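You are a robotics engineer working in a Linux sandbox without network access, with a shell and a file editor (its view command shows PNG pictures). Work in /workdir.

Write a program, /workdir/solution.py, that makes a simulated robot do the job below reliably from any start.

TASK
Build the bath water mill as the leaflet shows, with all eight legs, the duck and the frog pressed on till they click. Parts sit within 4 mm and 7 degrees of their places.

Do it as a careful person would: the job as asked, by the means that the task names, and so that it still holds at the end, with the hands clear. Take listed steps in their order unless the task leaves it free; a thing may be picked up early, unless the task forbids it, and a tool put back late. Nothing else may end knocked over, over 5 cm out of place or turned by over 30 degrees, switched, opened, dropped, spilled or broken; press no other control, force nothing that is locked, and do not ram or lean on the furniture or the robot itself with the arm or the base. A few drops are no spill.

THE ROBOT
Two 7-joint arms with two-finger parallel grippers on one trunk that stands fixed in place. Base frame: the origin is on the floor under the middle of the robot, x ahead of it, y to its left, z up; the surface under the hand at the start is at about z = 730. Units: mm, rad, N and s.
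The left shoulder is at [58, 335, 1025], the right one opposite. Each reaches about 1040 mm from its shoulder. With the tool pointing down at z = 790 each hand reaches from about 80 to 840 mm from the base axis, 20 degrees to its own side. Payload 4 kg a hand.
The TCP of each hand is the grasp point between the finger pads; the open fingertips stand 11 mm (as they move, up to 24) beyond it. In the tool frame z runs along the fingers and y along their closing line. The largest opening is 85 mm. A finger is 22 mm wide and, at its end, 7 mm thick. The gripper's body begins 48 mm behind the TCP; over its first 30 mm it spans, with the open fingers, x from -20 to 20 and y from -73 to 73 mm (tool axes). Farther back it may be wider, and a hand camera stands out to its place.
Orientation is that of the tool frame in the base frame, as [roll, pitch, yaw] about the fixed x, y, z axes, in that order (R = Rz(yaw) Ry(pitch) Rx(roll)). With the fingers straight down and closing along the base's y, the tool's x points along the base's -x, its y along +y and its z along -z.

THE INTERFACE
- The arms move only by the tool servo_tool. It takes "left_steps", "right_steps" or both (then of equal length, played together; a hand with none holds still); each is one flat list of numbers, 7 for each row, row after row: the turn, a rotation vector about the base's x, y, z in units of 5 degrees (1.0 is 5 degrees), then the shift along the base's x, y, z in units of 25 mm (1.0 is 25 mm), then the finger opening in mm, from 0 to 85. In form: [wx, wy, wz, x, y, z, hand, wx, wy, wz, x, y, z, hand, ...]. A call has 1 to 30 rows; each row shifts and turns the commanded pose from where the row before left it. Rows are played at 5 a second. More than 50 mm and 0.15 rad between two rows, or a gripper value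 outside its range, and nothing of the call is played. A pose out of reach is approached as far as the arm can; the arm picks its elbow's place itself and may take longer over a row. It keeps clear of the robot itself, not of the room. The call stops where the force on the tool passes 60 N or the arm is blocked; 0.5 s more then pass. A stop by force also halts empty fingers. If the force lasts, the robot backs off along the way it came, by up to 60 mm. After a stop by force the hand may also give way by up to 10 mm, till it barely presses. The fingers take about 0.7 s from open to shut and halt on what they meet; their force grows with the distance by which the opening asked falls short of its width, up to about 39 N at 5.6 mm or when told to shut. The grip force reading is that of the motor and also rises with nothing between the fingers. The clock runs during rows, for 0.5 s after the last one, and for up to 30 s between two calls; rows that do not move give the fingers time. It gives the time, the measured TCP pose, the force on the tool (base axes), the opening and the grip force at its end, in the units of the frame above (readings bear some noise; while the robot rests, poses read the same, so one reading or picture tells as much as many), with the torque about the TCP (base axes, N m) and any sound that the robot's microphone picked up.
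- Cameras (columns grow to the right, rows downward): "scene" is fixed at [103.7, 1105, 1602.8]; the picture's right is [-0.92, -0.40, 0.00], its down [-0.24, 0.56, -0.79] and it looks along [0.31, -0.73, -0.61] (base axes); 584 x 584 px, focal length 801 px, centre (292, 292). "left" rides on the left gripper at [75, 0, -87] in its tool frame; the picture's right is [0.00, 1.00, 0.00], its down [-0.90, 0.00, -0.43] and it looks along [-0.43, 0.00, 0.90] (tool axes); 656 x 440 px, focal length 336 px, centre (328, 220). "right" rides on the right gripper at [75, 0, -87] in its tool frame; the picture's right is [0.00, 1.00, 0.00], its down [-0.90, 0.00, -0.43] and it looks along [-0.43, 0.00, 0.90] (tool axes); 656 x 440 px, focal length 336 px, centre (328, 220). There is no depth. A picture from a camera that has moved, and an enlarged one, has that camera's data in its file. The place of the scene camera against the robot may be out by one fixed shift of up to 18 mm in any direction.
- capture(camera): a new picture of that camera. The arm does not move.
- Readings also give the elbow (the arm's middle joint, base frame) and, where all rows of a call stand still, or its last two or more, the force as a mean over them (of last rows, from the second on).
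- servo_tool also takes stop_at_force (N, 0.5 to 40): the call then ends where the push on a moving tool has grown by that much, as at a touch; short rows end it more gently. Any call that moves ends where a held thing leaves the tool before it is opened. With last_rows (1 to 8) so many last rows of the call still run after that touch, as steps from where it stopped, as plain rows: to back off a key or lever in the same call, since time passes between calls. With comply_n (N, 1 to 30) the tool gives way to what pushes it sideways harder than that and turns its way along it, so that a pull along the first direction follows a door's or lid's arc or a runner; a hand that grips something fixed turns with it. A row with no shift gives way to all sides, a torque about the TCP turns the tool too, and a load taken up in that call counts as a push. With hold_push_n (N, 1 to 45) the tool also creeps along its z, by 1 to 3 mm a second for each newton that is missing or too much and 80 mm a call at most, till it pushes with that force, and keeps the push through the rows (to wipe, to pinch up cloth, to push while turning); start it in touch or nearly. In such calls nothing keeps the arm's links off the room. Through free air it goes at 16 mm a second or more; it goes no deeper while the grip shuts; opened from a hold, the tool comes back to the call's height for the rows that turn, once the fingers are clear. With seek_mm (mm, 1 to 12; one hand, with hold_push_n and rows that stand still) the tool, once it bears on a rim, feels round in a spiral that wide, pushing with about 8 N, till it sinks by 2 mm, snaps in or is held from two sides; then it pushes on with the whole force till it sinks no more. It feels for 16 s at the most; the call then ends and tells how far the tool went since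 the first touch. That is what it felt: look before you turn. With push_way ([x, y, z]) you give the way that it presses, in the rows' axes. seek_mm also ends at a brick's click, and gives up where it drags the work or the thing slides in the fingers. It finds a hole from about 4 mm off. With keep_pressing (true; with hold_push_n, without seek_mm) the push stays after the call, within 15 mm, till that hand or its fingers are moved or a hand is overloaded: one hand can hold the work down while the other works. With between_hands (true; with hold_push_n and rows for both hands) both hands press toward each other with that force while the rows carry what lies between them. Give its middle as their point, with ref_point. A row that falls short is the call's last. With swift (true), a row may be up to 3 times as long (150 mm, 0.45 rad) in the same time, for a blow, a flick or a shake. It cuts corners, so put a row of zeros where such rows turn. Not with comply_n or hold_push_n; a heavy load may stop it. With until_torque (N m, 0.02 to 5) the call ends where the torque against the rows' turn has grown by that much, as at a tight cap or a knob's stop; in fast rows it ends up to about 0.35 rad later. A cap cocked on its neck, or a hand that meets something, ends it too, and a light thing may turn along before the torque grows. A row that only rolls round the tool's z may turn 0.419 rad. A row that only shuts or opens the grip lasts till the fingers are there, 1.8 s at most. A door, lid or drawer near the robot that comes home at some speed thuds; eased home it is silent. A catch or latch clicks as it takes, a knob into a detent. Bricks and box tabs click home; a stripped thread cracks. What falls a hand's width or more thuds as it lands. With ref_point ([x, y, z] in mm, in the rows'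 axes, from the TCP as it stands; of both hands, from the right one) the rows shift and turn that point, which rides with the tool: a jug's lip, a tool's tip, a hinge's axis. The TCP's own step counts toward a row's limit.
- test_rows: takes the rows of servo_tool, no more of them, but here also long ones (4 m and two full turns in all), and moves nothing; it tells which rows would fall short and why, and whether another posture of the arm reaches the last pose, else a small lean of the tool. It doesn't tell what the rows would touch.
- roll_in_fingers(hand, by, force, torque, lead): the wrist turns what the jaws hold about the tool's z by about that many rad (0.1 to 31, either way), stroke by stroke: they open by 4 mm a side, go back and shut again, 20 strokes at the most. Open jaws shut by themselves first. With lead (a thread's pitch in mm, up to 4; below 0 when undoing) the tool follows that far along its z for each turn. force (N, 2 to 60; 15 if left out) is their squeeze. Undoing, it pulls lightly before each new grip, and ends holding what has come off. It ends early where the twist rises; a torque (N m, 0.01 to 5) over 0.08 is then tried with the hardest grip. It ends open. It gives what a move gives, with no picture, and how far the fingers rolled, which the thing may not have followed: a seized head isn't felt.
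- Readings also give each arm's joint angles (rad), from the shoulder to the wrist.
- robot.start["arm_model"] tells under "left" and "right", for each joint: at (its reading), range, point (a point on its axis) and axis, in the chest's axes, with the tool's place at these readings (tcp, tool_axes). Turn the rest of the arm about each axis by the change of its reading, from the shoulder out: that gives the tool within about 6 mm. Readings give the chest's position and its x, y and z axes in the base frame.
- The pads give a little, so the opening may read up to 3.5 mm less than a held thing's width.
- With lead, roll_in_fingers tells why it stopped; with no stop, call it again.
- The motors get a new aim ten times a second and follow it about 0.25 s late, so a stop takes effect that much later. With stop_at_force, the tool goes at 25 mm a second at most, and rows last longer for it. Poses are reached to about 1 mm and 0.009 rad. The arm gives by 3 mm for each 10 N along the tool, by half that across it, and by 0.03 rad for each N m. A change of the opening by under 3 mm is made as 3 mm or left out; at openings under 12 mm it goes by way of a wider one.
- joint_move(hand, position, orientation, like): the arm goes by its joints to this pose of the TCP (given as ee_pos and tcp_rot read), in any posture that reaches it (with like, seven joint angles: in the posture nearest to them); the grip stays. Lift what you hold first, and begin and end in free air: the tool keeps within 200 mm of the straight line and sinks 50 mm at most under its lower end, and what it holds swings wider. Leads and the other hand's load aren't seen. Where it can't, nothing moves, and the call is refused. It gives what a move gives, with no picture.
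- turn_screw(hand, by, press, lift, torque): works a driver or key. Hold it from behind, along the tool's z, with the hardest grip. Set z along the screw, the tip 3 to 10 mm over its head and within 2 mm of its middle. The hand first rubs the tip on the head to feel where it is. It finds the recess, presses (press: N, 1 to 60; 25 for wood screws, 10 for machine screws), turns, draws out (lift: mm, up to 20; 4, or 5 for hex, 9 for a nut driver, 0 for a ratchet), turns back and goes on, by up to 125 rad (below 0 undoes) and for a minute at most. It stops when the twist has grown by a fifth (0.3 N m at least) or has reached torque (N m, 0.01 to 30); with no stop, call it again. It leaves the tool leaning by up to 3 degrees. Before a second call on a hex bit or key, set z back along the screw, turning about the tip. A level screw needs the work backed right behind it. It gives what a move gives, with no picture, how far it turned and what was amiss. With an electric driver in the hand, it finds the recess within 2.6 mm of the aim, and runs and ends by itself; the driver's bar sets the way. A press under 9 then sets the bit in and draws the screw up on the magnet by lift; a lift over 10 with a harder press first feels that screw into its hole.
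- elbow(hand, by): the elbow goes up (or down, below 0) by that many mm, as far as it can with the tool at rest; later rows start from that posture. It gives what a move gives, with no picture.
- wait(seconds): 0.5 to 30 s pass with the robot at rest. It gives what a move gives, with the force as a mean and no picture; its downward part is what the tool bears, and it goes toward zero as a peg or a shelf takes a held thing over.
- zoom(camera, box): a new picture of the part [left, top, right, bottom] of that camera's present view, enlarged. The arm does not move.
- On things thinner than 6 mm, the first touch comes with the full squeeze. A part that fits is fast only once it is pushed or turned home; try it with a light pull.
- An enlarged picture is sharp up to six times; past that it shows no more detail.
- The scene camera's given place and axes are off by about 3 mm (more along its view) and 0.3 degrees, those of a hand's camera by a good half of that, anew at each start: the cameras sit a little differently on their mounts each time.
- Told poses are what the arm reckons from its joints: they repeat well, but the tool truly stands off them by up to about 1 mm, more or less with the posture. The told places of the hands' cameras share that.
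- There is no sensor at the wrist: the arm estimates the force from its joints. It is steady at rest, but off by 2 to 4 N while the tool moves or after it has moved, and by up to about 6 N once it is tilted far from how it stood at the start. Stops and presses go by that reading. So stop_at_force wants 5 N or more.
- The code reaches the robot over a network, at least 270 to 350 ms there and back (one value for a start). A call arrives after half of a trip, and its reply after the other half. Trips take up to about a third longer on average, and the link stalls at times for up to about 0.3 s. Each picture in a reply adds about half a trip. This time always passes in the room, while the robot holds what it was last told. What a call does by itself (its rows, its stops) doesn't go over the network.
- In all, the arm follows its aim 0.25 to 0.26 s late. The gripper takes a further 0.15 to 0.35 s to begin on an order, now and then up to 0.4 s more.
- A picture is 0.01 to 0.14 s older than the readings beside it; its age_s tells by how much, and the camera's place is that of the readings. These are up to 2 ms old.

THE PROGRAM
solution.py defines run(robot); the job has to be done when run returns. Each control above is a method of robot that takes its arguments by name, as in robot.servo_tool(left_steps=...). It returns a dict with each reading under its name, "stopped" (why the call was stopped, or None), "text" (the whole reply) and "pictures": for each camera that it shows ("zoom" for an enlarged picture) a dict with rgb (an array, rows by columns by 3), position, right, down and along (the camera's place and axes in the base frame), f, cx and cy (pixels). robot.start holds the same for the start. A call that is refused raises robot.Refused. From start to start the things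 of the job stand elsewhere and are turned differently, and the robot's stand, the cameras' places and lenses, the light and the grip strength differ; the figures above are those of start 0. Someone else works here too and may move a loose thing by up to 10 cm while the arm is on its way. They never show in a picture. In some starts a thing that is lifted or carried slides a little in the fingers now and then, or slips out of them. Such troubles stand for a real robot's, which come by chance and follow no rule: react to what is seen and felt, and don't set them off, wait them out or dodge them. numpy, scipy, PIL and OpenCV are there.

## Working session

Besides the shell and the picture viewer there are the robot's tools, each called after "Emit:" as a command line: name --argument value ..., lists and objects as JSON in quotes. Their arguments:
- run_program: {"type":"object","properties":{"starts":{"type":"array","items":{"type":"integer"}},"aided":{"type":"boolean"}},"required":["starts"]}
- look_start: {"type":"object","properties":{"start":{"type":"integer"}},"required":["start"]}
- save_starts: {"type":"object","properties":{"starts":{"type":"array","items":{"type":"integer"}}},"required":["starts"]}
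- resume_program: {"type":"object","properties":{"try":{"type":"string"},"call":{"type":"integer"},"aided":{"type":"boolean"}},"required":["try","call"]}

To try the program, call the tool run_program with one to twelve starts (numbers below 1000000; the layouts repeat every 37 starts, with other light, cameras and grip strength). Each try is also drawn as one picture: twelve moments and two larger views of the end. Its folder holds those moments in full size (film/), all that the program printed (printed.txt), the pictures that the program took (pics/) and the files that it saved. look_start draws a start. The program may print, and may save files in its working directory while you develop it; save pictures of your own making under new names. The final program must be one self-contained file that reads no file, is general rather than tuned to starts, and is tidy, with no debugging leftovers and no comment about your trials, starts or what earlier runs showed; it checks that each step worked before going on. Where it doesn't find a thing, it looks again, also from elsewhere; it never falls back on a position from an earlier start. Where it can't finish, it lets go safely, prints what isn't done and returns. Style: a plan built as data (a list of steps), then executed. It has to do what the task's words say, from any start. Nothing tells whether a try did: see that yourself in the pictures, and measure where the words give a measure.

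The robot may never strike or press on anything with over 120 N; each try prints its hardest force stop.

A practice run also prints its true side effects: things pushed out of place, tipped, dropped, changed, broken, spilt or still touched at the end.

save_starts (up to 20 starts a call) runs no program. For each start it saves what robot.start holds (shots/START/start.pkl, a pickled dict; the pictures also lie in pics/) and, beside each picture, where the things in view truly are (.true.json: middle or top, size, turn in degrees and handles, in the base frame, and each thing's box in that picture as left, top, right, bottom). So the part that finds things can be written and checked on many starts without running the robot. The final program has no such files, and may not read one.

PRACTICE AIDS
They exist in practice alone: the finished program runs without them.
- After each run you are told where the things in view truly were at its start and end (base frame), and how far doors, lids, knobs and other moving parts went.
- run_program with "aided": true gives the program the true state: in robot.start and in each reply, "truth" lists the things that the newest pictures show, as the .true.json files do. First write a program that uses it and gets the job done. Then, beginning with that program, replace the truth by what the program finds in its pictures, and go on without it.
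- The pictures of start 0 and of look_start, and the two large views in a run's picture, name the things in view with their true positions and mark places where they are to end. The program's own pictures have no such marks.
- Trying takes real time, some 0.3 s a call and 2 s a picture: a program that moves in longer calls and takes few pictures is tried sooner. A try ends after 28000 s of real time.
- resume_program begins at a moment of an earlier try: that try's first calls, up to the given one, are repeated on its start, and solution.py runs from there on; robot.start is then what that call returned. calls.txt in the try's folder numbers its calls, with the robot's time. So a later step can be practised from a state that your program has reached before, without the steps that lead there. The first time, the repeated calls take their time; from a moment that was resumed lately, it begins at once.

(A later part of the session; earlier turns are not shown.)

```bash
cd /workdir; ls; wc -l src/*; cat build.sh; cat src/70_job*
```

```text
build.sh
dev
old
ortho.py
pics
runs
sheet.py
shots
solution.py
src
start0
stats.py
tmp
  100 src/10_geom.py
  177 src/20_shapes.py
  246 src/30_vision.py
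   62 src/33_kinds.py
  183 src/35_search.py
   71 src/40_chain.py
   71 src/42_relief.py
  126 src/44_grasps.py
  185 src/46_hand.py
  134 src/50_planner.py
  270 src/60_bench.py
  358 src/70_job.py
 1983 total
#!/bin/bash
# build.sh [dev [extra.py]]
cd /workdir
python - "$@" <<'P'
import glob,sys
s=''.join(open(f).read().rstrip('\n')+'\n\n\n' for f in sorted(glob.glob('src/*.py'))).rstrip('\n')+'\n'
if len(sys.argv)>1:
    for f in sys.argv[2:]: s+=open(f).read()
    s+=open('dev/footer.py').read()
open('solution.py','w').write(s); compile(s,'solution.py','exec'); print(s.count('\n'),'lines')
P
# ---------------------------------------------------------------- the job

class Step:
    """One part to put on: the leaflet's step, the kind of part, its seat on the base and whether it clicks."""

    def __init__(self, number, kind, at, clicks=False, facing=0):
        self.number, self.kind, self.seat, self.clicks = number, kind, pose(at, turn(EZ, facing)), clicks


POSTS = [(x, y + CENTRE_LINE) for x, y in CORNERS]
BEAM_LEVEL = BASE_TOP + LEG_LENGTH
DECK_LEVEL = BEAM_LEVEL + BEAM_HEIGHT + LEG_LENGTH
HOPPER_LEVEL = DECK_LEVEL + DECK_THICKNESS - HOPPER_STEM
PLAN = [
    *(Step(2, RED_LEG, (x, y, BASE_TOP), clicks=True) for x, y in POSTS),
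    *(Step(3, BEAM, (0, CENTRE_LINE + y, BEAM_LEVEL)) for y in (-BEAM_GAP, BEAM_GAP)),
    Step(4, ORANGE_WHEEL, (-NOTCH, CENTRE_LINE, BEAM_LEVEL + AXLE_SEAT)),
    Step(4, PINK_WHEEL, (NOTCH, CENTRE_LINE, BEAM_LEVEL + AXLE_SEAT)),
    *(Step(5, GREEN_LEG, (x, y, BEAM_LEVEL + BEAM_HEIGHT), clicks=True) for x, y in POSTS),
    Step(6, DECK, (0, CENTRE_LINE, DECK_LEVEL)),
    *(Step(7, HOPPER, (x, CENTRE_LINE, HOPPER_LEVEL)) for x in (-HOPPER_HOLE, HOPPER_HOLE)),
    Step(8, FROG, (*FROG_STUD, BASE_TOP), clicks=True, facing=-90),
    Step(8, DUCK, (0, CENTRE_LINE, DECK_LEVEL + PEDESTAL), clicks=True, facing=-90),
]

TRIES, PLACE_MM, PLACE_DEGREES = 14, 4.5, 6


class Stuck(Exception):
    """The job cannot go on."""


class Job(Bench):
    """Carries out a plan."""

    def __init__(self, robot, plan):
        super().__init__(robot)
        self.plan = plan

    def seat(self, step):
        return self.base.pose @ step.seat

    def to_do(self):
        return [step for step in self.plan if not any(t.step is step for t in self.things)]

    def on_mill(self, thing):
        return np.all(np.abs(point(inverse(self.base.pose), thing.middle)[:2]) < (128, 83))

    def is_home(self, thing, where, step):
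        """Whether a part, seen at that pose, is as the step wants it."""
        mm, degrees = apart(nearest_twin(thing.kind, self.seat(step), where), where)
        return thing.clicked and mm < 2 * PLACE_MM if step.clicks else mm < PLACE_MM and degrees < PLACE_DEGREES

    def book(self, thing, step):
        thing.step, thing.pose = step, nearest_twin(thing.kind, self.seat(step), thing.pose)

    # -- choosing

    def options(self, thing, *gone):
        return Options(self.hands, self.relief(*gone), self.relief(thing, *gone), thing)

    def parts_for(self, step):
        return [t for t in self.loose() if t.kind is step.kind]

    def choose(self, step, parts, *gone):
        """The best move that takes one of these parts to the step's seat, or to a rest on the way there."""
        seat, options = self.seat(step), [self.options(t, *gone) for t in parts]
        moves = [o.direct(seat) for o in options]
        if min((m.cost for m in moves if m), default=np.inf) > 2 * REGRASP:
            options.sort(key=lambda o: o.picks.min())
            moves += [o.by_rest(self.table, seat) for o in options[:2]]
        return min(filter(None, moves), key=lambda m: m.cost, default=None)

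    def put_aside(self, thing):
        return self.options(thing).by_rest(self.table)

    def make_room(self, step, enough):
        """A move that takes away a loose thing near the step's seat or parts; with enough, one that frees the way."""
        parts = self.parts_for(step)
        spots = np.concatenate([apply(t.pose, t.shape.corners) for t in parts] + [self.seat(step)[None, :3, 3]])
        gaps = {t: t.shape.beyond(spots, t.pose).min() for t in self.loose() if t not in parts}
        for thing in sorted((t for t in gaps if gaps[t] < 90), key=gaps.get):
            if self.put_aside(thing) and (not enough or self.choose(step, parts, thing)):
                self.inspect(thing)
                move = self.put_aside(thing)
                if move:
                    return move
        return None

    def tidy_mill(self, step):
        """Looks at loose parts on the mill: books those that are home, and gives a move for one that isn't."""
        for thing in [t for t in self.loose() if self.on_mill(t)]:
            self.inspect(thing)
            home = [s for s in self.to_do() if s.kind is thing.kind and self.is_home(thing, thing.pose, s)]
            if home:
                self.book(thing, home[0])
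                continue
            thing.clicked = False
            wanted = thing.kind is step.kind and step in self.to_do()
            move = (wanted and self.choose(step, [thing])) or self.put_aside(thing)
            if move:
                return move
        return None

    def next_move(self, step):
        """A move towards a step, planned on a close look at the part that it takes; None if no part can be taken."""
        parts, seen = self.parts_for(step), []
        if not parts:
            raise Lost(f'no loose {step.kind.name} is known')
        while True:
            move = self.choose(step, seen[-1:]) or self.choose(step, parts)
            unseen = [t for t in ([move.thing] if move else parts) if t not in seen]
            if not unseen:
                return move
            seen.append(unseen[0])
            self.inspect(unseen[0], move and move.hand)

    def next_push(self, step):
        pushes = [best_push(self.hands, self.relief(), self.relief(t), self.table, t) for t in self.parts_for(step)]
        return min(filter(None, pushes), key=lambda push: push.cost, default=None)

    # -- handling

    def headway(self, tool):
        """How far above a pose the open hand is clear of everything."""
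        heights = np.arange(40, 200, 10)
        room = self.relief().clearance(shifted(tool, np.outer(heights - 8, EZ)), hand_skin(WIDE))
        return heights[np.argmax(room > 4)]

    def confirm(self, hand, thing):
        """A last look from above the grasp, which makes sure that the part still lies there."""
        views, others = [hand.view(thing.middle, thing.shape.reach + 15)], self.known(thing)
        found = fit(thing.shape, thing.pose, views, others, (1.5, 1.5, 1.5, 1.5, 1.5, 0.5), COARSE[1:], slack=0.2)
        rival = refine(thing.kind, thing.pose, views, others, spread=(1.5, 1.5, 30, 30, 30, 0.5))
        moved = rival.share > found.share + 0.1 and not thing.kind.alike(rival.pose, thing.pose, 4, 10)
        if moved or (found.count > 40 and found.share < 0.35):
            thing.pose = rival.pose if moved else thing.pose
            raise Mishap(f'the {thing.kind.name} has moved')
        thing.pose = found.pose

    def pick_up(self, move):
        hand, thing = move.hand, move.thing
        self.park(hand.other)
        if move.rest is None and hand.other.bias is None:
            self.look_at_mill(hand)
        hand.fingers(WIDE)
        goal = thing.pose @ move.grasp
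        self.travel(hand, shifted(goal, self.headway(goal) * EZ))
        self.confirm(hand, thing)
        goal, hand.gap = thing.pose @ move.grasp, min(move.gap, RELEASE_GAP)
        hand.fingers(move.width + 2 * move.gap)
        hand.go(shifted(goal, 30 * EZ), guard=10)
        if not hand.glide(goal, 3, guard=7) and apart(hand.tool, goal)[0] > 2.5:
            hand.shunned.append(goal)
            raise Mishap(f'the fingers met something by the {thing.kind.name}')
        hand.fingers(0)
        if not -7 < hand.width - move.width < 6:
            hand.shunned.append(goal)
            hand.fingers(max(move.width, hand.width) + 2 * move.gap)
            raise Mishap(f'the fingers missed the {thing.kind.name}')
        hand.held, hand.grip = thing, pinched(thing.kind, inverse(hand.tool) @ thing.pose, inverse(move.grasp))
        hand.first_grip, hand.first_width = hand.grip, hand.width
        hand.rise(12, 4)
        hand.rise(40)
        self.measure(hand, [hand.view()])

    def push_free(self, push):
        """Pushes a part that the fingers cannot get round into the open."""
        _, hand, thing, start, way = push
        self.park(hand.other)
        hand.fingers(0)
        self.travel(hand, shifted(start, 30 * EZ), guard=10)
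        hand.go(start, 3, guard=7)
        hand.shunned.append(start)
        hand.glide(shifted(start, STROKE * way), 3, guard=8)
        thing.pose = shifted(thing.pose, max((hand.tool[:3, 3] - start[:3, 3]) @ way - RUN_UP, 0) * way)
        hand.glide(shifted(hand.tool, -RUN_UP * way), 4, guard=8)
        hand.rise(self.headway(hand.tool))
        hand.fingers(WIDE)

    def measure(self, hand, views):
        """Finds how the held part sits in the fingers, which it may have slid in; tells whether it was seen."""
        thing = hand.held
        regripped = abs(hand.width - hand.first_width) > 2
        found, slid = fit_in_hand(thing, hand.tool, hand.first_grip, views, self.known(thing), regripped)
        if found.share < 0.25:
            return False
        thing.pose, hand.grip = found.pose, inverse(hand.tool) @ found.pose
        if slid and len(views) > 1:
            hand.first_grip = hand.grip
        return True

    def holding_pose(self, hand, targets):
        """The best tool pose that has the held part at one of the targets, or None."""
        grasp = Grasps(inverse(hand.grip)[None], np.array([hand.width + 1]), np.zeros(1), None)
        cost, twin, _ = grasp_costs([hand], self.relief(), targets, hand.held.kind.twins, grasp, (hand.gap - 1,), 35)
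        k = cost.argmin()
        return targets[k] @ hand.held.kind.twins[twin.flat[k]] @ grasp.pose[0] if np.isfinite(cost.flat[k]) else None

    def let_go(self, hand):
        hand.held = None
        hand.fingers(hand.width + 2 + 2 * hand.gap)
        hand.rise(15, 4)
        hand.rise(self.headway(hand.tool))
        hand.fingers(WIDE)

    def set_down(self, hand, rest=None):
        """Leaves the held part at a rest; without one, or if that can't be, at any."""
        thing = hand.held
        goal = None if rest is None else self.holding_pose(hand, rest[None])
        if goal is None:
            goal = self.holding_pose(hand, rest_poses(thing.kind, self.relief(), self.table))
        if goal is None:
            raise Stuck(f'no room to put the {thing.kind.name} down')
        rest = goal @ hand.grip
        self.travel(hand, shifted(goal, 30 * EZ), guard=10)
        self.measure(hand, [hand.view()])
        goal, unloaded = nearest_twin(thing.kind, rest, thing.pose) @ inverse(hand.grip), hand.read('ft_force')[2]
        hand.shunned.append(goal)
        hand.go(shifted(goal, 14 * EZ), guard=8)
        hand.glide(shifted(goal, -2.5 * EZ), 1.2, guard=5)
        if hand.tool[2, 3] - goal[2, 3] > 3:
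            hand.press(8)
        hand.ease_off(unloaded)
        self.let_go(hand)

    def line_up(self, hand, step, height):
        """Brings the held part to that height straight over its seat, by sight; gives the tool pose that seats it."""
        thing = hand.held
        for _ in range(6):
            if not self.measure(hand, self.watch(hand)):
                raise Mishap(f'the {thing.kind.name} is not to be seen in the fingers')
            target = nearest_twin(thing.kind, self.seat(step), thing.pose)
            miss = apply(shifted(target, height * EZ), thing.shape.corners) - apply(thing.pose, thing.shape.corners)
            goal = target @ inverse(hand.grip)
            if np.all(np.abs(miss) < (0.6, 0.6, 1.5)):
                break
            hand.go(shifted(goal, height * EZ), 4, guard=8)
        return goal

    def slide_on(self, hand, goal, seek):
        """Lowers the held part till it is seated, feeling for the way in if it catches; tells whether it is."""
        hand.glide(goal, 1.2, guard=6)
        for short, options in ((2.5, {}), (5, {'seek_mm': seek})):
            if hand.tool[2, 3] - goal[2, 3] > short and not hand.held.clicked:
                hand.press(10, **options)
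        return hand.held.clicked or abs(hand.tool[2, 3] - goal[2, 3]) < 5

    def fit_part(self, hand, step):
        """Puts the held part on its seat, and presses it home if it is one that clicks."""
        thing, rise = hand.held, HANDLING[step.kind].rise
        goal = self.holding_pose(hand, self.seat(step)[None])
        if goal is None:
            raise Mishap(f'the {thing.kind.name} is not held fit for its seat')
        self.travel(hand, shifted(goal, (rise + 14) * EZ), guard=10)
        for seek in (2.5, 3.5, 4.5):
            goal, unloaded = self.line_up(hand, step, rise), hand.read('ft_force')[2]
            seated = self.slide_on(hand, goal, seek)
            for newtons in (22, 28, 34) if seated and step.clicks else ():
                if not thing.clicked:
                    hand.press(newtons)
            hand.ease_off(unloaded)
            if thing.clicked or (seated and not step.clicks):
                self.let_go(hand)
                return self.check(hand, thing, step)
            hand.go(shifted(goal, (rise + 2) * EZ), 4)
        hand.shunned.append(goal)
        raise Mishap(f'the {thing.kind.name} does not go onto its seat')

    def check(self, hand, placed, step):
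        """Books the part if it is seen on its seat; so too the topmost of the parts that are only laid on."""
        views = self.watch(hand)
        self.book(placed, step)
        laid = [t for t in self.built()[1:] if not t.step.clicks]
        laid = [t for t in laid if t.step.number == max(u.step.number for u in laid) and t is not placed]
        for thing in [placed] + laid:
            found = fit(thing.shape, thing.pose, views, self.known(thing), (3, 3, 3, 2, 2, 2), depth=0.005)
            home = found.share > 0.35 and self.is_home(thing, found.pose, thing.step)
            if (thing is placed or found.count > 100) and not home:
                thing.step, thing.pose = None, found.pose

    def recover(self, lost):
        """Gets the hands free and empty after a mishap."""
        for hand in self.hands:
            if hand.held is not None and hand.held.clicked:
                self.let_go(hand)
            hand.back_off(40)
            if hand.held is not None:
                self.measure(hand, [hand.view()])
        if lost:
            self.survey()
        for hand in self.hands:
            if hand.held is not None:
                self.park(hand.other)
                self.set_down(hand)

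    def advance(self, step):
        """Makes one move towards a step."""
        move = self.tidy_mill(step)
        if move is None and step not in self.to_do():
            return
        move = (move or self.next_move(step) or self.make_room(step, enough=True) or self.next_push(step)
                or self.make_room(step, enough=False))
        if move is None:
            raise Lost(f'no way to take a {step.kind.name}')
        if isinstance(move, Push):
            self.push_free(move)
            return
        self.pick_up(move)
        if move.rest is None:
            self.fit_part(move.hand, step)
        else:
            self.set_down(move.hand, move.rest)

    def execute(self):
        """Works through the plan in the leaflet's order; like parts go to their farthest seats first."""
        self.survey()
        if self.base.pose is None:
            raise Stuck('the base is not to be found')
        groups = itertools.groupby(self.plan, lambda step: step.kind)
        self.plan = [step for _, group in groups for step in sorted(group, key=lambda s: -self.seat(s)[0, 3])]
        tries, trouble, known = Counter(), None, 0
        while self.to_do():
            step = self.to_do()[0]
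            tries[step] += 1
            if tries[step] > TRIES:
                raise Stuck(f'the {step.kind.name} would not go on')
            try:
                if trouble:
                    self.recover(isinstance(trouble, Lost) or len(self.known()) < known)
                trouble, known = None, len(self.known())
                self.advance(step)
            except Mishap as mishap:
                trouble = mishap
                print(f'Step {step.number}: {mishap}.')

    def withdraw(self):
        """Puts down what is still held, and takes the hands clear."""
        for hand in self.hands:
            for _ in range(3):
                with contextlib.suppress(Mishap, Stuck):
                    if hand.held is not None:
                        self.recover(False)
                    if hand.post is not None:
                        self.park(hand)


def run(robot):
    job = Job(robot, PLAN)
    try:
        job.execute()
    except (Stuck, Mishap) as trouble:
        print(f'Stopped: {trouble}.')
    job.withdraw()
    for step in job.to_do():
        print(f'Not done: step {step.number}, the {step.kind.name}.')
    if not job.to_do():
        print('The mill is built.')
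```

```bash
cd /workdir; cat src/60_bench.py src/50_planner.py
```

```text
# ---------------------------------------------------------------- the table as the robot knows it

CONTENTS = [LEAFLET, BASE, LEG_BOARD, WHEEL_BOARD, DECK, ORANGE_WHEEL, PINK_WHEEL, BEAM, BEAM, HOPPER, HOPPER, DUCK,
            *[RED_LEG] * 4, *[GREEN_LEG] * 4, FROG]
HOVERS = np.array([25, 50, 80, 110, 140, 180, 230])


class Bench:
    """Keeps track of all things, looks at them, and moves the hands through free air."""

    def __init__(self, robot):
        readings = dict(robot.start)
        self.hands = [Hand(robot, side, readings) for side in ('left', 'right')]
        self.hands[0].other, self.hands[1].other = self.hands[1], self.hands[0]
        self.things = [Thing(kind) for kind in CONTENTS]
        self.base, self.table, self.surveys = self.things[CONTENTS.index(BASE)], None, 0

    def known(self, *without):
        return [t for t in self.things if t.pose is not None and t not in without]

    def loose(self):
        return [t for t in self.known() if t.kind in HANDLING and t.step is None]

    def built(self):
        return [self.base] + [t for t in self.things if t.step is not None]

    def relief(self, *without):
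        return Relief(self.known(*without, *(hand.held for hand in self.hands)))

    def put_mill(self, where):
        change = where @ inverse(self.base.pose)
        for thing in self.built():
            thing.pose = change @ thing.pose
        self.base.pose = where

    # -- moving

    def hovers(self, hand, relief, tool, like):
        """Free ways out from a tool pose, up or up and back: (length, pose, the posture there nearest to like)."""
        found = [(0, tool, like)]
        for way, extra in ((EZ, 0), (unit(EZ - 1.5 * tool[:3, 2] * (1, 1, 0)), 20)):
            tools = shifted(tool, np.outer(HOVERS, way))
            postures, room, _ = hand.chain.postures(tools)
            nearest = (np.abs(postures - like).sum(-1) + 99 * (room < 0.05)).argmin(1)
            track = shifted(tool, np.outer(np.arange(0, HOVERS[-1] + 1, 5), way))
            free = np.minimum.accumulate(relief.clearance(track, hand.body))
            found += [(mm + extra, tools[i], postures[i, k]) for i, (mm, k) in enumerate(zip(HOVERS, nearest))
                      if room[i, k] > 0.05 and np.abs(postures[i, k] - like).max() < 1.2
                      and (not extra or (way[2] < 0.98 and free[mm // 5] >= free[0]))]
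        return found

    def is_free(self, hand, relief, path, spare=15):
        """Whether a line of postures keeps off the other arm and the trunk, and so many mm above all things."""
        tools, elbows, _ = hand.chain.forward(path)
        bones = hand.chain.bones(tools, elbows)
        least = min(ARMS_APART - 35 + spare, separation(hand.bones, hand.other.bones) - 5)
        return (separation(bones, hand.other.bones).min() > least and bones[:, 6:, 0].min() > 115 + spare
                and relief.clearance(shifted(tools, -spare * EZ), hand.body).min() > 4)

    def route(self, hand, relief, tool, posture, goal):
        """The lowest way up, across by the joints and down to a pose: (pose to rise to, posture to go to), or None."""
        postures, room, _ = hand.chain.postures(goal[None])
        swivel = hand.ease(goal[None], 0)[1][0]
        ends = self.hovers(hand, relief, goal, postures[0, swivel]) if room[0, swivel] > 0.05 else []
        pairs = itertools.product(self.hovers(hand, relief, tool, posture), ends)
        for (_, above, start), (_, _, end) in sorted(pairs, key=lambda pair: pair[0][0] + pair[1][0]):
            if self.is_free(hand, relief, line(start, end)):
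                return above, end
        return None

    def routes(self, hand, relief, goal):
        """One route to a pose, or else two by way of a place high up, or none."""
        direct = self.route(hand, relief, hand.tool, hand.posture, goal)
        if direct:
            return [direct]
        places = grid((480, 380), (0, -130, 130), [1060]) + goal[1, 3] * EY
        for via in [*pose(places, goal[:3, :3]), pose((430, 280 * hand.sign, 1080), DOWN)]:
            first = self.route(hand, relief, hand.tool, hand.posture, via)
            second = first and self.route(hand, relief, hand.chain.forward(first[1])[0], first[1], goal)
            if second:
                return [first, second]
        return []

    def cross(self, hand, relief, above, end):
        """Follows a route; tells whether it could."""
        if apart(hand.tool, above)[0] > 5:
            hand.glide(above)
        path = line(hand.posture, end)
        pieces = np.array_split(path[1:], int(np.abs(end - hand.posture)[:6].max() / 0.9) + 1)
        return self.is_free(hand, relief, path, 5) and all(map(hand.swing, pieces))

    def unwind(self, hand, relief):
        """Rises a little, and brings the arm into a roomy posture for the same tool pose."""
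        hand.back_off(30)
        (postures,), (room,), _ = hand.chain.postures(hand.tool[None])
        for k in np.argsort(0.05 * np.abs(postures - hand.posture).sum(1) - np.minimum(room, 0.3)):
            path = line(hand.posture, postures[k])
            if room[k] > 0 and self.is_free(hand, relief, path, 5) and hand.swing(path[-1:]):
                return

    def travel(self, hand, goal, guard=None):
        """Takes a hand to a pose, from above."""
        relief = self.relief()
        for _ in range(4):
            routes = self.routes(hand, relief, goal)
            if routes and all(self.cross(hand, relief, *route) for route in routes):
                return hand.go(goal, guard=guard)
            self.unwind(hand, relief)
        hand.shunned.append(goal)
        raise Mishap(f'no free way for the {hand.side} hand')

    def choose_posts(self):
        """Each hand's post is off to its side, from where its camera sees the mill."""
        for hand in self.hands:
            headings = hand.sign * np.arange(85, 126, 10)
            tools = viewpoints(self.base.middle + 70 * EZ, (480, 560, 640), (52, 60), headings, twists=(0,))
            outward = hand.sign * tools[:, 1, 3]
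            hand.other.post, kept = None, hand.other.post
            cost, swivel = hand.ease(tools, 0)
            hand.other.post = kept
            low = self.relief().clearance(shifted(tools, -60 * EZ), hand_skin(WIDE)) < 4
            k = np.argmin(cost + np.abs(outward - 430) / 60 + 9 * low)
            hand.post, hand.bias = tools[k], None
            hand.post_bones = hand.chain.bones(tools[k], hand.chain.postures(tools[k:k + 1])[2][0, swivel[k]])

    def park(self, hand):
        if max(apart(hand.tool, hand.post)) > 8:
            self.travel(hand, hand.post)
        if hand.held is None:
            hand.fingers(WIDE)

    # -- looking

    def overview(self):
        """Pictures from a lattice of places high over the table, a little elsewhere each time."""
        free = [hand for hand in self.hands if hand.held is None]
        dx, dy = [(0, 0), (-50, 70), (40, -60)][self.surveys % 3]
        columns = (450, 150) if len(free) == 2 else (400, 140, -80)
        places = [(x, y) for k, x in enumerate((310, 460, 610)) for y in (columns if k % 2 == 0 else columns[::-1])]
        views = []
        for hand in self.hands:
            if self.surveys:
                self.park(hand)
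            else:
                hand.go(pose((450, 450 * hand.sign, HIGH + 20), DOWN), 45)
        for hand in free:
            pictures = []
            for x, y in places:
                goal = pose((x + dx, (y + dy) * hand.sign, HIGH), DOWN)
                if self.surveys and not pictures:
                    self.travel(hand, goal)
                hand.glide(goal, 45)
                pictures.append(hand.picture())
            if self.surveys:
                self.park(hand)
            else:
                hand.gain = wood_gain(pictures)
                hand.glide(pose((450, 450 * hand.sign, HIGH + 20), DOWN), 45)
            views += map(hand.view_of, pictures)
        self.surveys += 1
        return views

    def take_stock(self, views):
        """Finds again what was known, and searches for the rest."""
        votes = Votes(views, 92 + max([t.middle[2] - TABLE for t in self.built()[1:]], default=0))
        self.table = self.table or votes.table()
        votes.keep_over(self.table)
        held = [hand.held for hand in self.hands]
        for thing in self.things:
            if thing.step is None and thing not in held:
                self.locate(thing, views, votes)
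            if thing.pose is not None:
                votes.strike_out(thing)
        for thing in self.loose():
            if thing not in held:
                thing.pose = refine(thing.kind, thing.pose, views, self.known(thing), COARSE[2:]).pose

    def locate(self, thing, views, votes):
        """Looks for a thing where it was last seen, and else all over the table."""
        kind, found = thing.kind, None
        others = self.known(thing) if thing is not self.base else self.known(*self.built())
        if thing.pose is not None:
            found = refine(kind, thing.pose, views, self.known(thing))
            if found.count < 30 or (kind not in HANDLING and thing is not self.base):
                return
        if found is None or found.share < 0.7 * kind.sure:
            again = search(kind, votes, views, others)
            if found is None or found.share < kind.sure / 2 or (again and again.share > found.share):
                found = again
        if thing is not self.base:
            thing.pose = found and found.pose
        elif found and len(self.built()) > 1:
            self.put_mill(nearest_twin(BASE, found.pose, thing.pose))
        elif found:
            thing.pose = front_forward(found.pose, views)

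    def survey(self):
        """Looks over the whole table, again from elsewhere while something is missing."""
        for _ in range(3):
            self.take_stock(self.overview())
            if self.base.pose is None:
                self.surveys = 0
                continue
            self.choose_posts()
            if all(t.pose is not None for t in self.things if t.kind in HANDLING):
                return

    def inspect(self, thing, hand=None):
        """Looks closely at a loose thing and its neighbours from two sides."""
        middle, views = thing.middle, []
        hand = hand or self.hands[int(middle[1] < 0)]
        tools = viewpoints(middle, thing.shape.reach + np.array([190, 280]), (26, 38))
        sights = (tools @ MOUNT)[:, :3, 3] - middle
        rays = middle + unit(sights)[:, None] * np.arange(20, 200, 6)[:, None]
        cost = 4 * (self.relief(thing).height(rays) > rays[..., 2]).any(1) + np.linalg.norm(sights, axis=1) / 40
        for _ in range(2):
            k = self.face(hand, tools, cost)
            views.append(hand.view(middle, thing.shape.reach + 35))
            cost += np.interp(angle(sights, sights[k]), (0, 44, 45), (12, 3, 0))
        near = sorted((t for t in self.loose() if np.linalg.norm(t.middle - middle) < thing.shape.reach + 35),
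                      key=lambda t: t is thing)
        for each in near:
            found = refine(each.kind, each.pose, views, self.known(each))
            if found.share > 0.6 * each.kind.sure and found.count > 40:
                each.pose = found.pose
            elif each is thing:
                thing.pose = None
                raise Mishap(f'the {thing.kind.name} is not where it was')

    def watch(self, hand):
        """The mill as this hand's camera and that of the other, at its post, see it; both views are brought into
        line. While the hand is empty it has the better view, and sets the other camera's bias."""
        mill, observer = self.built(), hand.other
        middle = self.base.middle + (max(t.middle[2] for t in mill) - TABLE + 25) / 2 * EZ
        views = [hand.view(), observer.view(middle, 145)]
        views[1].shift(0 if observer.bias is None else observer.bias)
        rigid = [t for t in mill if t.step is None or t.step.clicks]
        shape, others = joined([(t.shape, inverse(self.base.pose) @ t.pose) for t in rigid]), self.known(*rigid)
        start = shifted(self.base.pose, (TABLE - self.base.pose[2, 3]) * EZ)
        found = fit(shape, start, views[1:], others, FLAT)
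        if hand.held is None:
            slack = (0.5, 3 if observer.bias is None else 1)
            found = fit(shape, found.pose, views, others, FLAT, COARSE[1:], slack=slack)
        else:
            found = fit(shape, found.pose, views, others, FLAT, FINE, slack=(0.7, 0.4), depth=0.004)
        if found.share < 0.45:
            raise Lost('the mill is not where it was')
        views[1].shift(found.drifts[0] - found.drifts[1])
        for view, doubt in zip(views, found.doubts):
            view.doubt = doubt + 0.15 ** 2 * np.eye(3)
        if hand.held is None:
            observer.bias = (0 if observer.bias is None else observer.bias) + found.drifts[0] - found.drifts[1]
        self.put_mill(shifted(found.pose, found.drifts[0]))
        return views

    def face(self, hand, tools, extra=0):
        """Goes to the handiest of some viewpoints; tells which."""
        cost, swivel = hand.ease(tools, 0)
        cost += np.where(self.relief().clearance(shifted(tools, -25 * EZ), hand_skin(WIDE)) > 4, extra, np.inf)
        postures = hand.chain.postures(tools)[0][np.arange(len(tools)), swivel]
        k = np.argmin(cost + 0.6 * np.abs(postures - hand.posture).max(1))
        self.park(hand.other)
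        self.travel(hand, tools[k])
        return k

    def look_at_mill(self, hand):
        self.face(hand, viewpoints(self.base.middle + 30 * EZ, (290, 350), (15, 30)))
        return self.watch(hand)


# ---------------------------------------------------------------- choosing grasps

Move = namedtuple('Move', 'cost hand thing grasp width gap rest')
Push = namedtuple('Push', 'cost hand thing start way')
RUN_UP, STROKE = 8, 60
STEEPEST, TIGHTEST, REGRASP = 68, 1.4, 3.0
PICK_GAPS, RELEASE_GAP = (10, 7, 4.5, 2.5), 4


def grasp_costs(hands, relief, poses, twins, grasps, gaps=(RELEASE_GAP,), askew=12, bystanders=None):
    """What it costs each hand to hold a part at each pose by each grasp; the best twin and finger gap for that.

    bystanders: the relief of what must not get between the fingers.
    """
    tools = poses[:, None, None] @ (twins[:, None] @ grasps.pose)
    shape, tools = tools.shape[:3], tools.reshape(-1, 4, 4)
    tilt, roll = angle(tools[:, :3, 2], -EZ), np.abs(90 - angle(tools[:, :3, 1], EZ))
    cost, gap = np.full((len(hands), len(tools)), np.inf), np.zeros(len(tools))
    some = np.flatnonzero((tilt < STEEPEST) & (roll < askew))
    for part in np.array_split(some, len(some) // 3000 + 1):
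        cost[:, part] = [hand.ease(tools[part])[0] + 0.7 * (tilt[part] / 45) ** 2 + roll[part] / 20 for hand in hands]
    widths = np.broadcast_to(grasps.width, shape).ravel()
    for width in np.unique(widths):
        some = np.flatnonzero((widths == width) & np.isfinite(cost).any(0))
        fitting = [min(g, (WIDE - width) / 2) for g in gaps]
        room = np.array([relief.clearance(tools[some], hand_skin(width, g)) for g in fitting])
        if bystanders:
            room = np.minimum(room, [bystanders.clearance(tools[some], jaws_skin(width, g)) for g in fitting])
        best = room.max(0)
        cost[:, some] += np.where(best >= TIGHTEST, 1.5 * (ROOMY / np.maximum(best, TIGHTEST) - 1), np.inf)
        gap[some] = np.array(fitting)[room.argmax(0)]
    cost = cost.reshape(-1, *shape) + grasps.cost / 2
    return cost.min(2), cost.argmin(2), gap.reshape(shape)


def free_spots(relief, table, count):
    """Flat places on the table with much room round them, well away from its edge and from each other."""
    points = grid(np.arange(280, 760, 10), np.arange(-560, 561, 10), [TABLE])
    points[:, 2] = relief.height(points)
    points = points[(beyond(table.planes, points) < -55) & (points[:, 2] < TABLE + 10)]
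    room = np.full(len(points), 110.0)
    for radius in range(100, 0, -5):
        step = relief.height(points[:, None] + lathe([(radius, 0)], sides=48)) - points[:, 2:]
        room[(step.max(1) > (1.5 if radius < 35 else 10)) | ((step.min(1) < -1.5) & (radius < 35))] = radius
    worth, chosen = np.where(room >= 35, room - 0.12 * np.linalg.norm(points[:, :2] - (480, 0), axis=1), -np.inf), []
    while len(chosen) < count and np.isfinite(worth).any():
        chosen.append(points[worth.argmax()])
        worth[np.linalg.norm(points - chosen[-1], axis=1) < 110] = -np.inf
    return chosen


def rest_poses(kind, relief, table):
    """Poses in which a part can be left at free spots."""
    poses, axis = [], HANDLING[kind].axis
    for spot, rest in itertools.product(free_spots(relief, table, 6), HANDLING[kind].rests):
        alike = len(kind.twins) > 2 and abs(rest @ axis)[2] > 0.99
        for rot in turn(EZ, np.arange(0, 1 if alike else 360, 30)) @ rest:
            poses.append(pose(spot - np.r_[(rot @ kind.shape.middle)[:2], (kind.shape.corners @ rot[2]).min()], rot))
    poses = np.reshape(poses, (-1, 4, 4))
    body = Skin(kind.shape.skin, np.full(len(kind.shape.skin), 2))
    return poses[relief.clearance(shifted(poses, 5 * EZ), body) > 4]


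class Options:
    """The ways to move one loose part: straight to a seat, or to a rest from which it can get there.

    It takes the relief of the table both with the part and without it.
    """

    def __init__(self, hands, relief, without, thing):
        self.hands, self.thing, self.kind, self.without = hands, thing, thing.kind, without
        self.grasps, self.level = HANDLING[thing.kind].grasps, levelling(thing.kind, thing.pose)
        self.picks, self.twins, self.gaps = self.costs(relief, (thing.pose @ self.level)[None], PICK_GAPS, without)

    def costs(self, relief, poses, gaps=(RELEASE_GAP,), bystanders=None):
        askew = 28 if HANDLING[self.kind].axis is None else 12
        return grasp_costs(self.hands, relief, poses, self.kind.twins, self.grasps, gaps, askew, bystanders)

    def seating(self, seat):
        return np.where(self.grasps.firm, self.costs(self.without, (seat @ self.level)[None])[0], np.inf)

    def best(self, onward, rests=(None,)):
        """The cheapest move, given what it costs to go on with each hand, destination and grasp; or None."""
        total = self.picks + onward
        if not np.isfinite(total).any():
            return None
        hand, place, grasp = np.unravel_index(total.argmin(), total.shape)
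        twin = self.twins[hand, 0, grasp]
        tool = self.level @ self.kind.twins[twin] @ self.grasps.pose[grasp]
        return Move(total.min(), self.hands[hand], self.thing, tool, self.grasps.width[grasp],
                    self.gaps[0, twin, grasp], rests[place])

    def direct(self, seat):
        return self.best(self.seating(seat))

    def by_rest(self, table, seat=None):
        """A move to a rest; with a seat, to one from which at most three more moves lead there."""
        if not np.isfinite(self.picks).any():
            return None
        rests = rest_poses(self.kind, self.without, table)
        holding = self.costs(self.without, rests)[0]
        togo = np.where(rests[:, 2, 2] > 0.99, 0.0, 1.0)
        if seat is not None:
            togo = (holding + self.seating(seat)).min((0, 2))
            for _ in range(2):
                onward = (holding + togo[:, None]).min(1, keepdims=True, initial=np.inf)
                togo = np.minimum(togo, (holding + onward).min((0, 2)) + 2 * REGRASP)
        return self.best(holding + togo[:, None] + REGRASP, rests @ inverse(self.level))


def best_push(hands, relief, without, table, thing):
    """The best push with the shut fingertips that brings a part into the open, or None; without lacks the part."""
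    ways, middle, fingers = turn(EZ, np.arange(0, 360, 15)) @ EX, thing.middle, hand_skin(0)
    own, strokes = apply(thing.pose, thing.shape.skin), np.linspace(0, STROKE, 6)[1:, None, None] * ways
    core = Skin(0.6 * (own - middle) + middle, np.ones(len(own)))
    around = lathe([(thing.shape.reach * k + 20, 0) for k in (0.3, 0.8, 1.3)])
    crowding = np.minimum(without.height((middle + strokes[-1])[:, None] + around) - TABLE, 50).mean(1)
    free = np.min([without.clearance(pose(by), core) for by in strokes], 0) > 0
    free &= beyond(table.planes, middle + strokes[-1]) < -70
    azimuth, tilt, spin = grid(np.arange(0, 360, 30), (0, 20, 40, 55), np.arange(0, 360, 90)).T
    rots = turn(EZ, azimuth) @ turn(EY, tilt) @ turn(EZ, spin) @ DOWN
    tools = pose(middle - tip(0) * rots[:, :, 2], rots)
    tools = shifted(tools, np.outer(own[:, 2].min() + 6 - apply(tools, fingers.points)[..., 2].min(1), EZ))
    found = []
    for k in np.flatnonzero(free):
        starts = shifted(tools, -(np.max((middle - own) @ ways[k]) + RUN_UP + 9) * ways[k])
        room = np.min([relief.clearance(starts, fingers)]
                      + [without.clearance(shifted(starts, by), fingers) for by in strokes[:, k]], 0)
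        cost = np.where(room >= TIGHTEST, ROOMY / np.maximum(room, TIGHTEST), np.inf)
        cost += crowding[k] / 3 + (tilt / 45) ** 2
        for hand in hands:
            total = cost + hand.ease(starts)[0] + hand.ease(shifted(starts, STROKE * ways[k]))[0]
            found.append(Push(total.min(), hand, thing, starts[total.argmin()], ways[k]))
    return min((push for push in found if np.isfinite(push.cost)), key=lambda push: push.cost, default=None)
```

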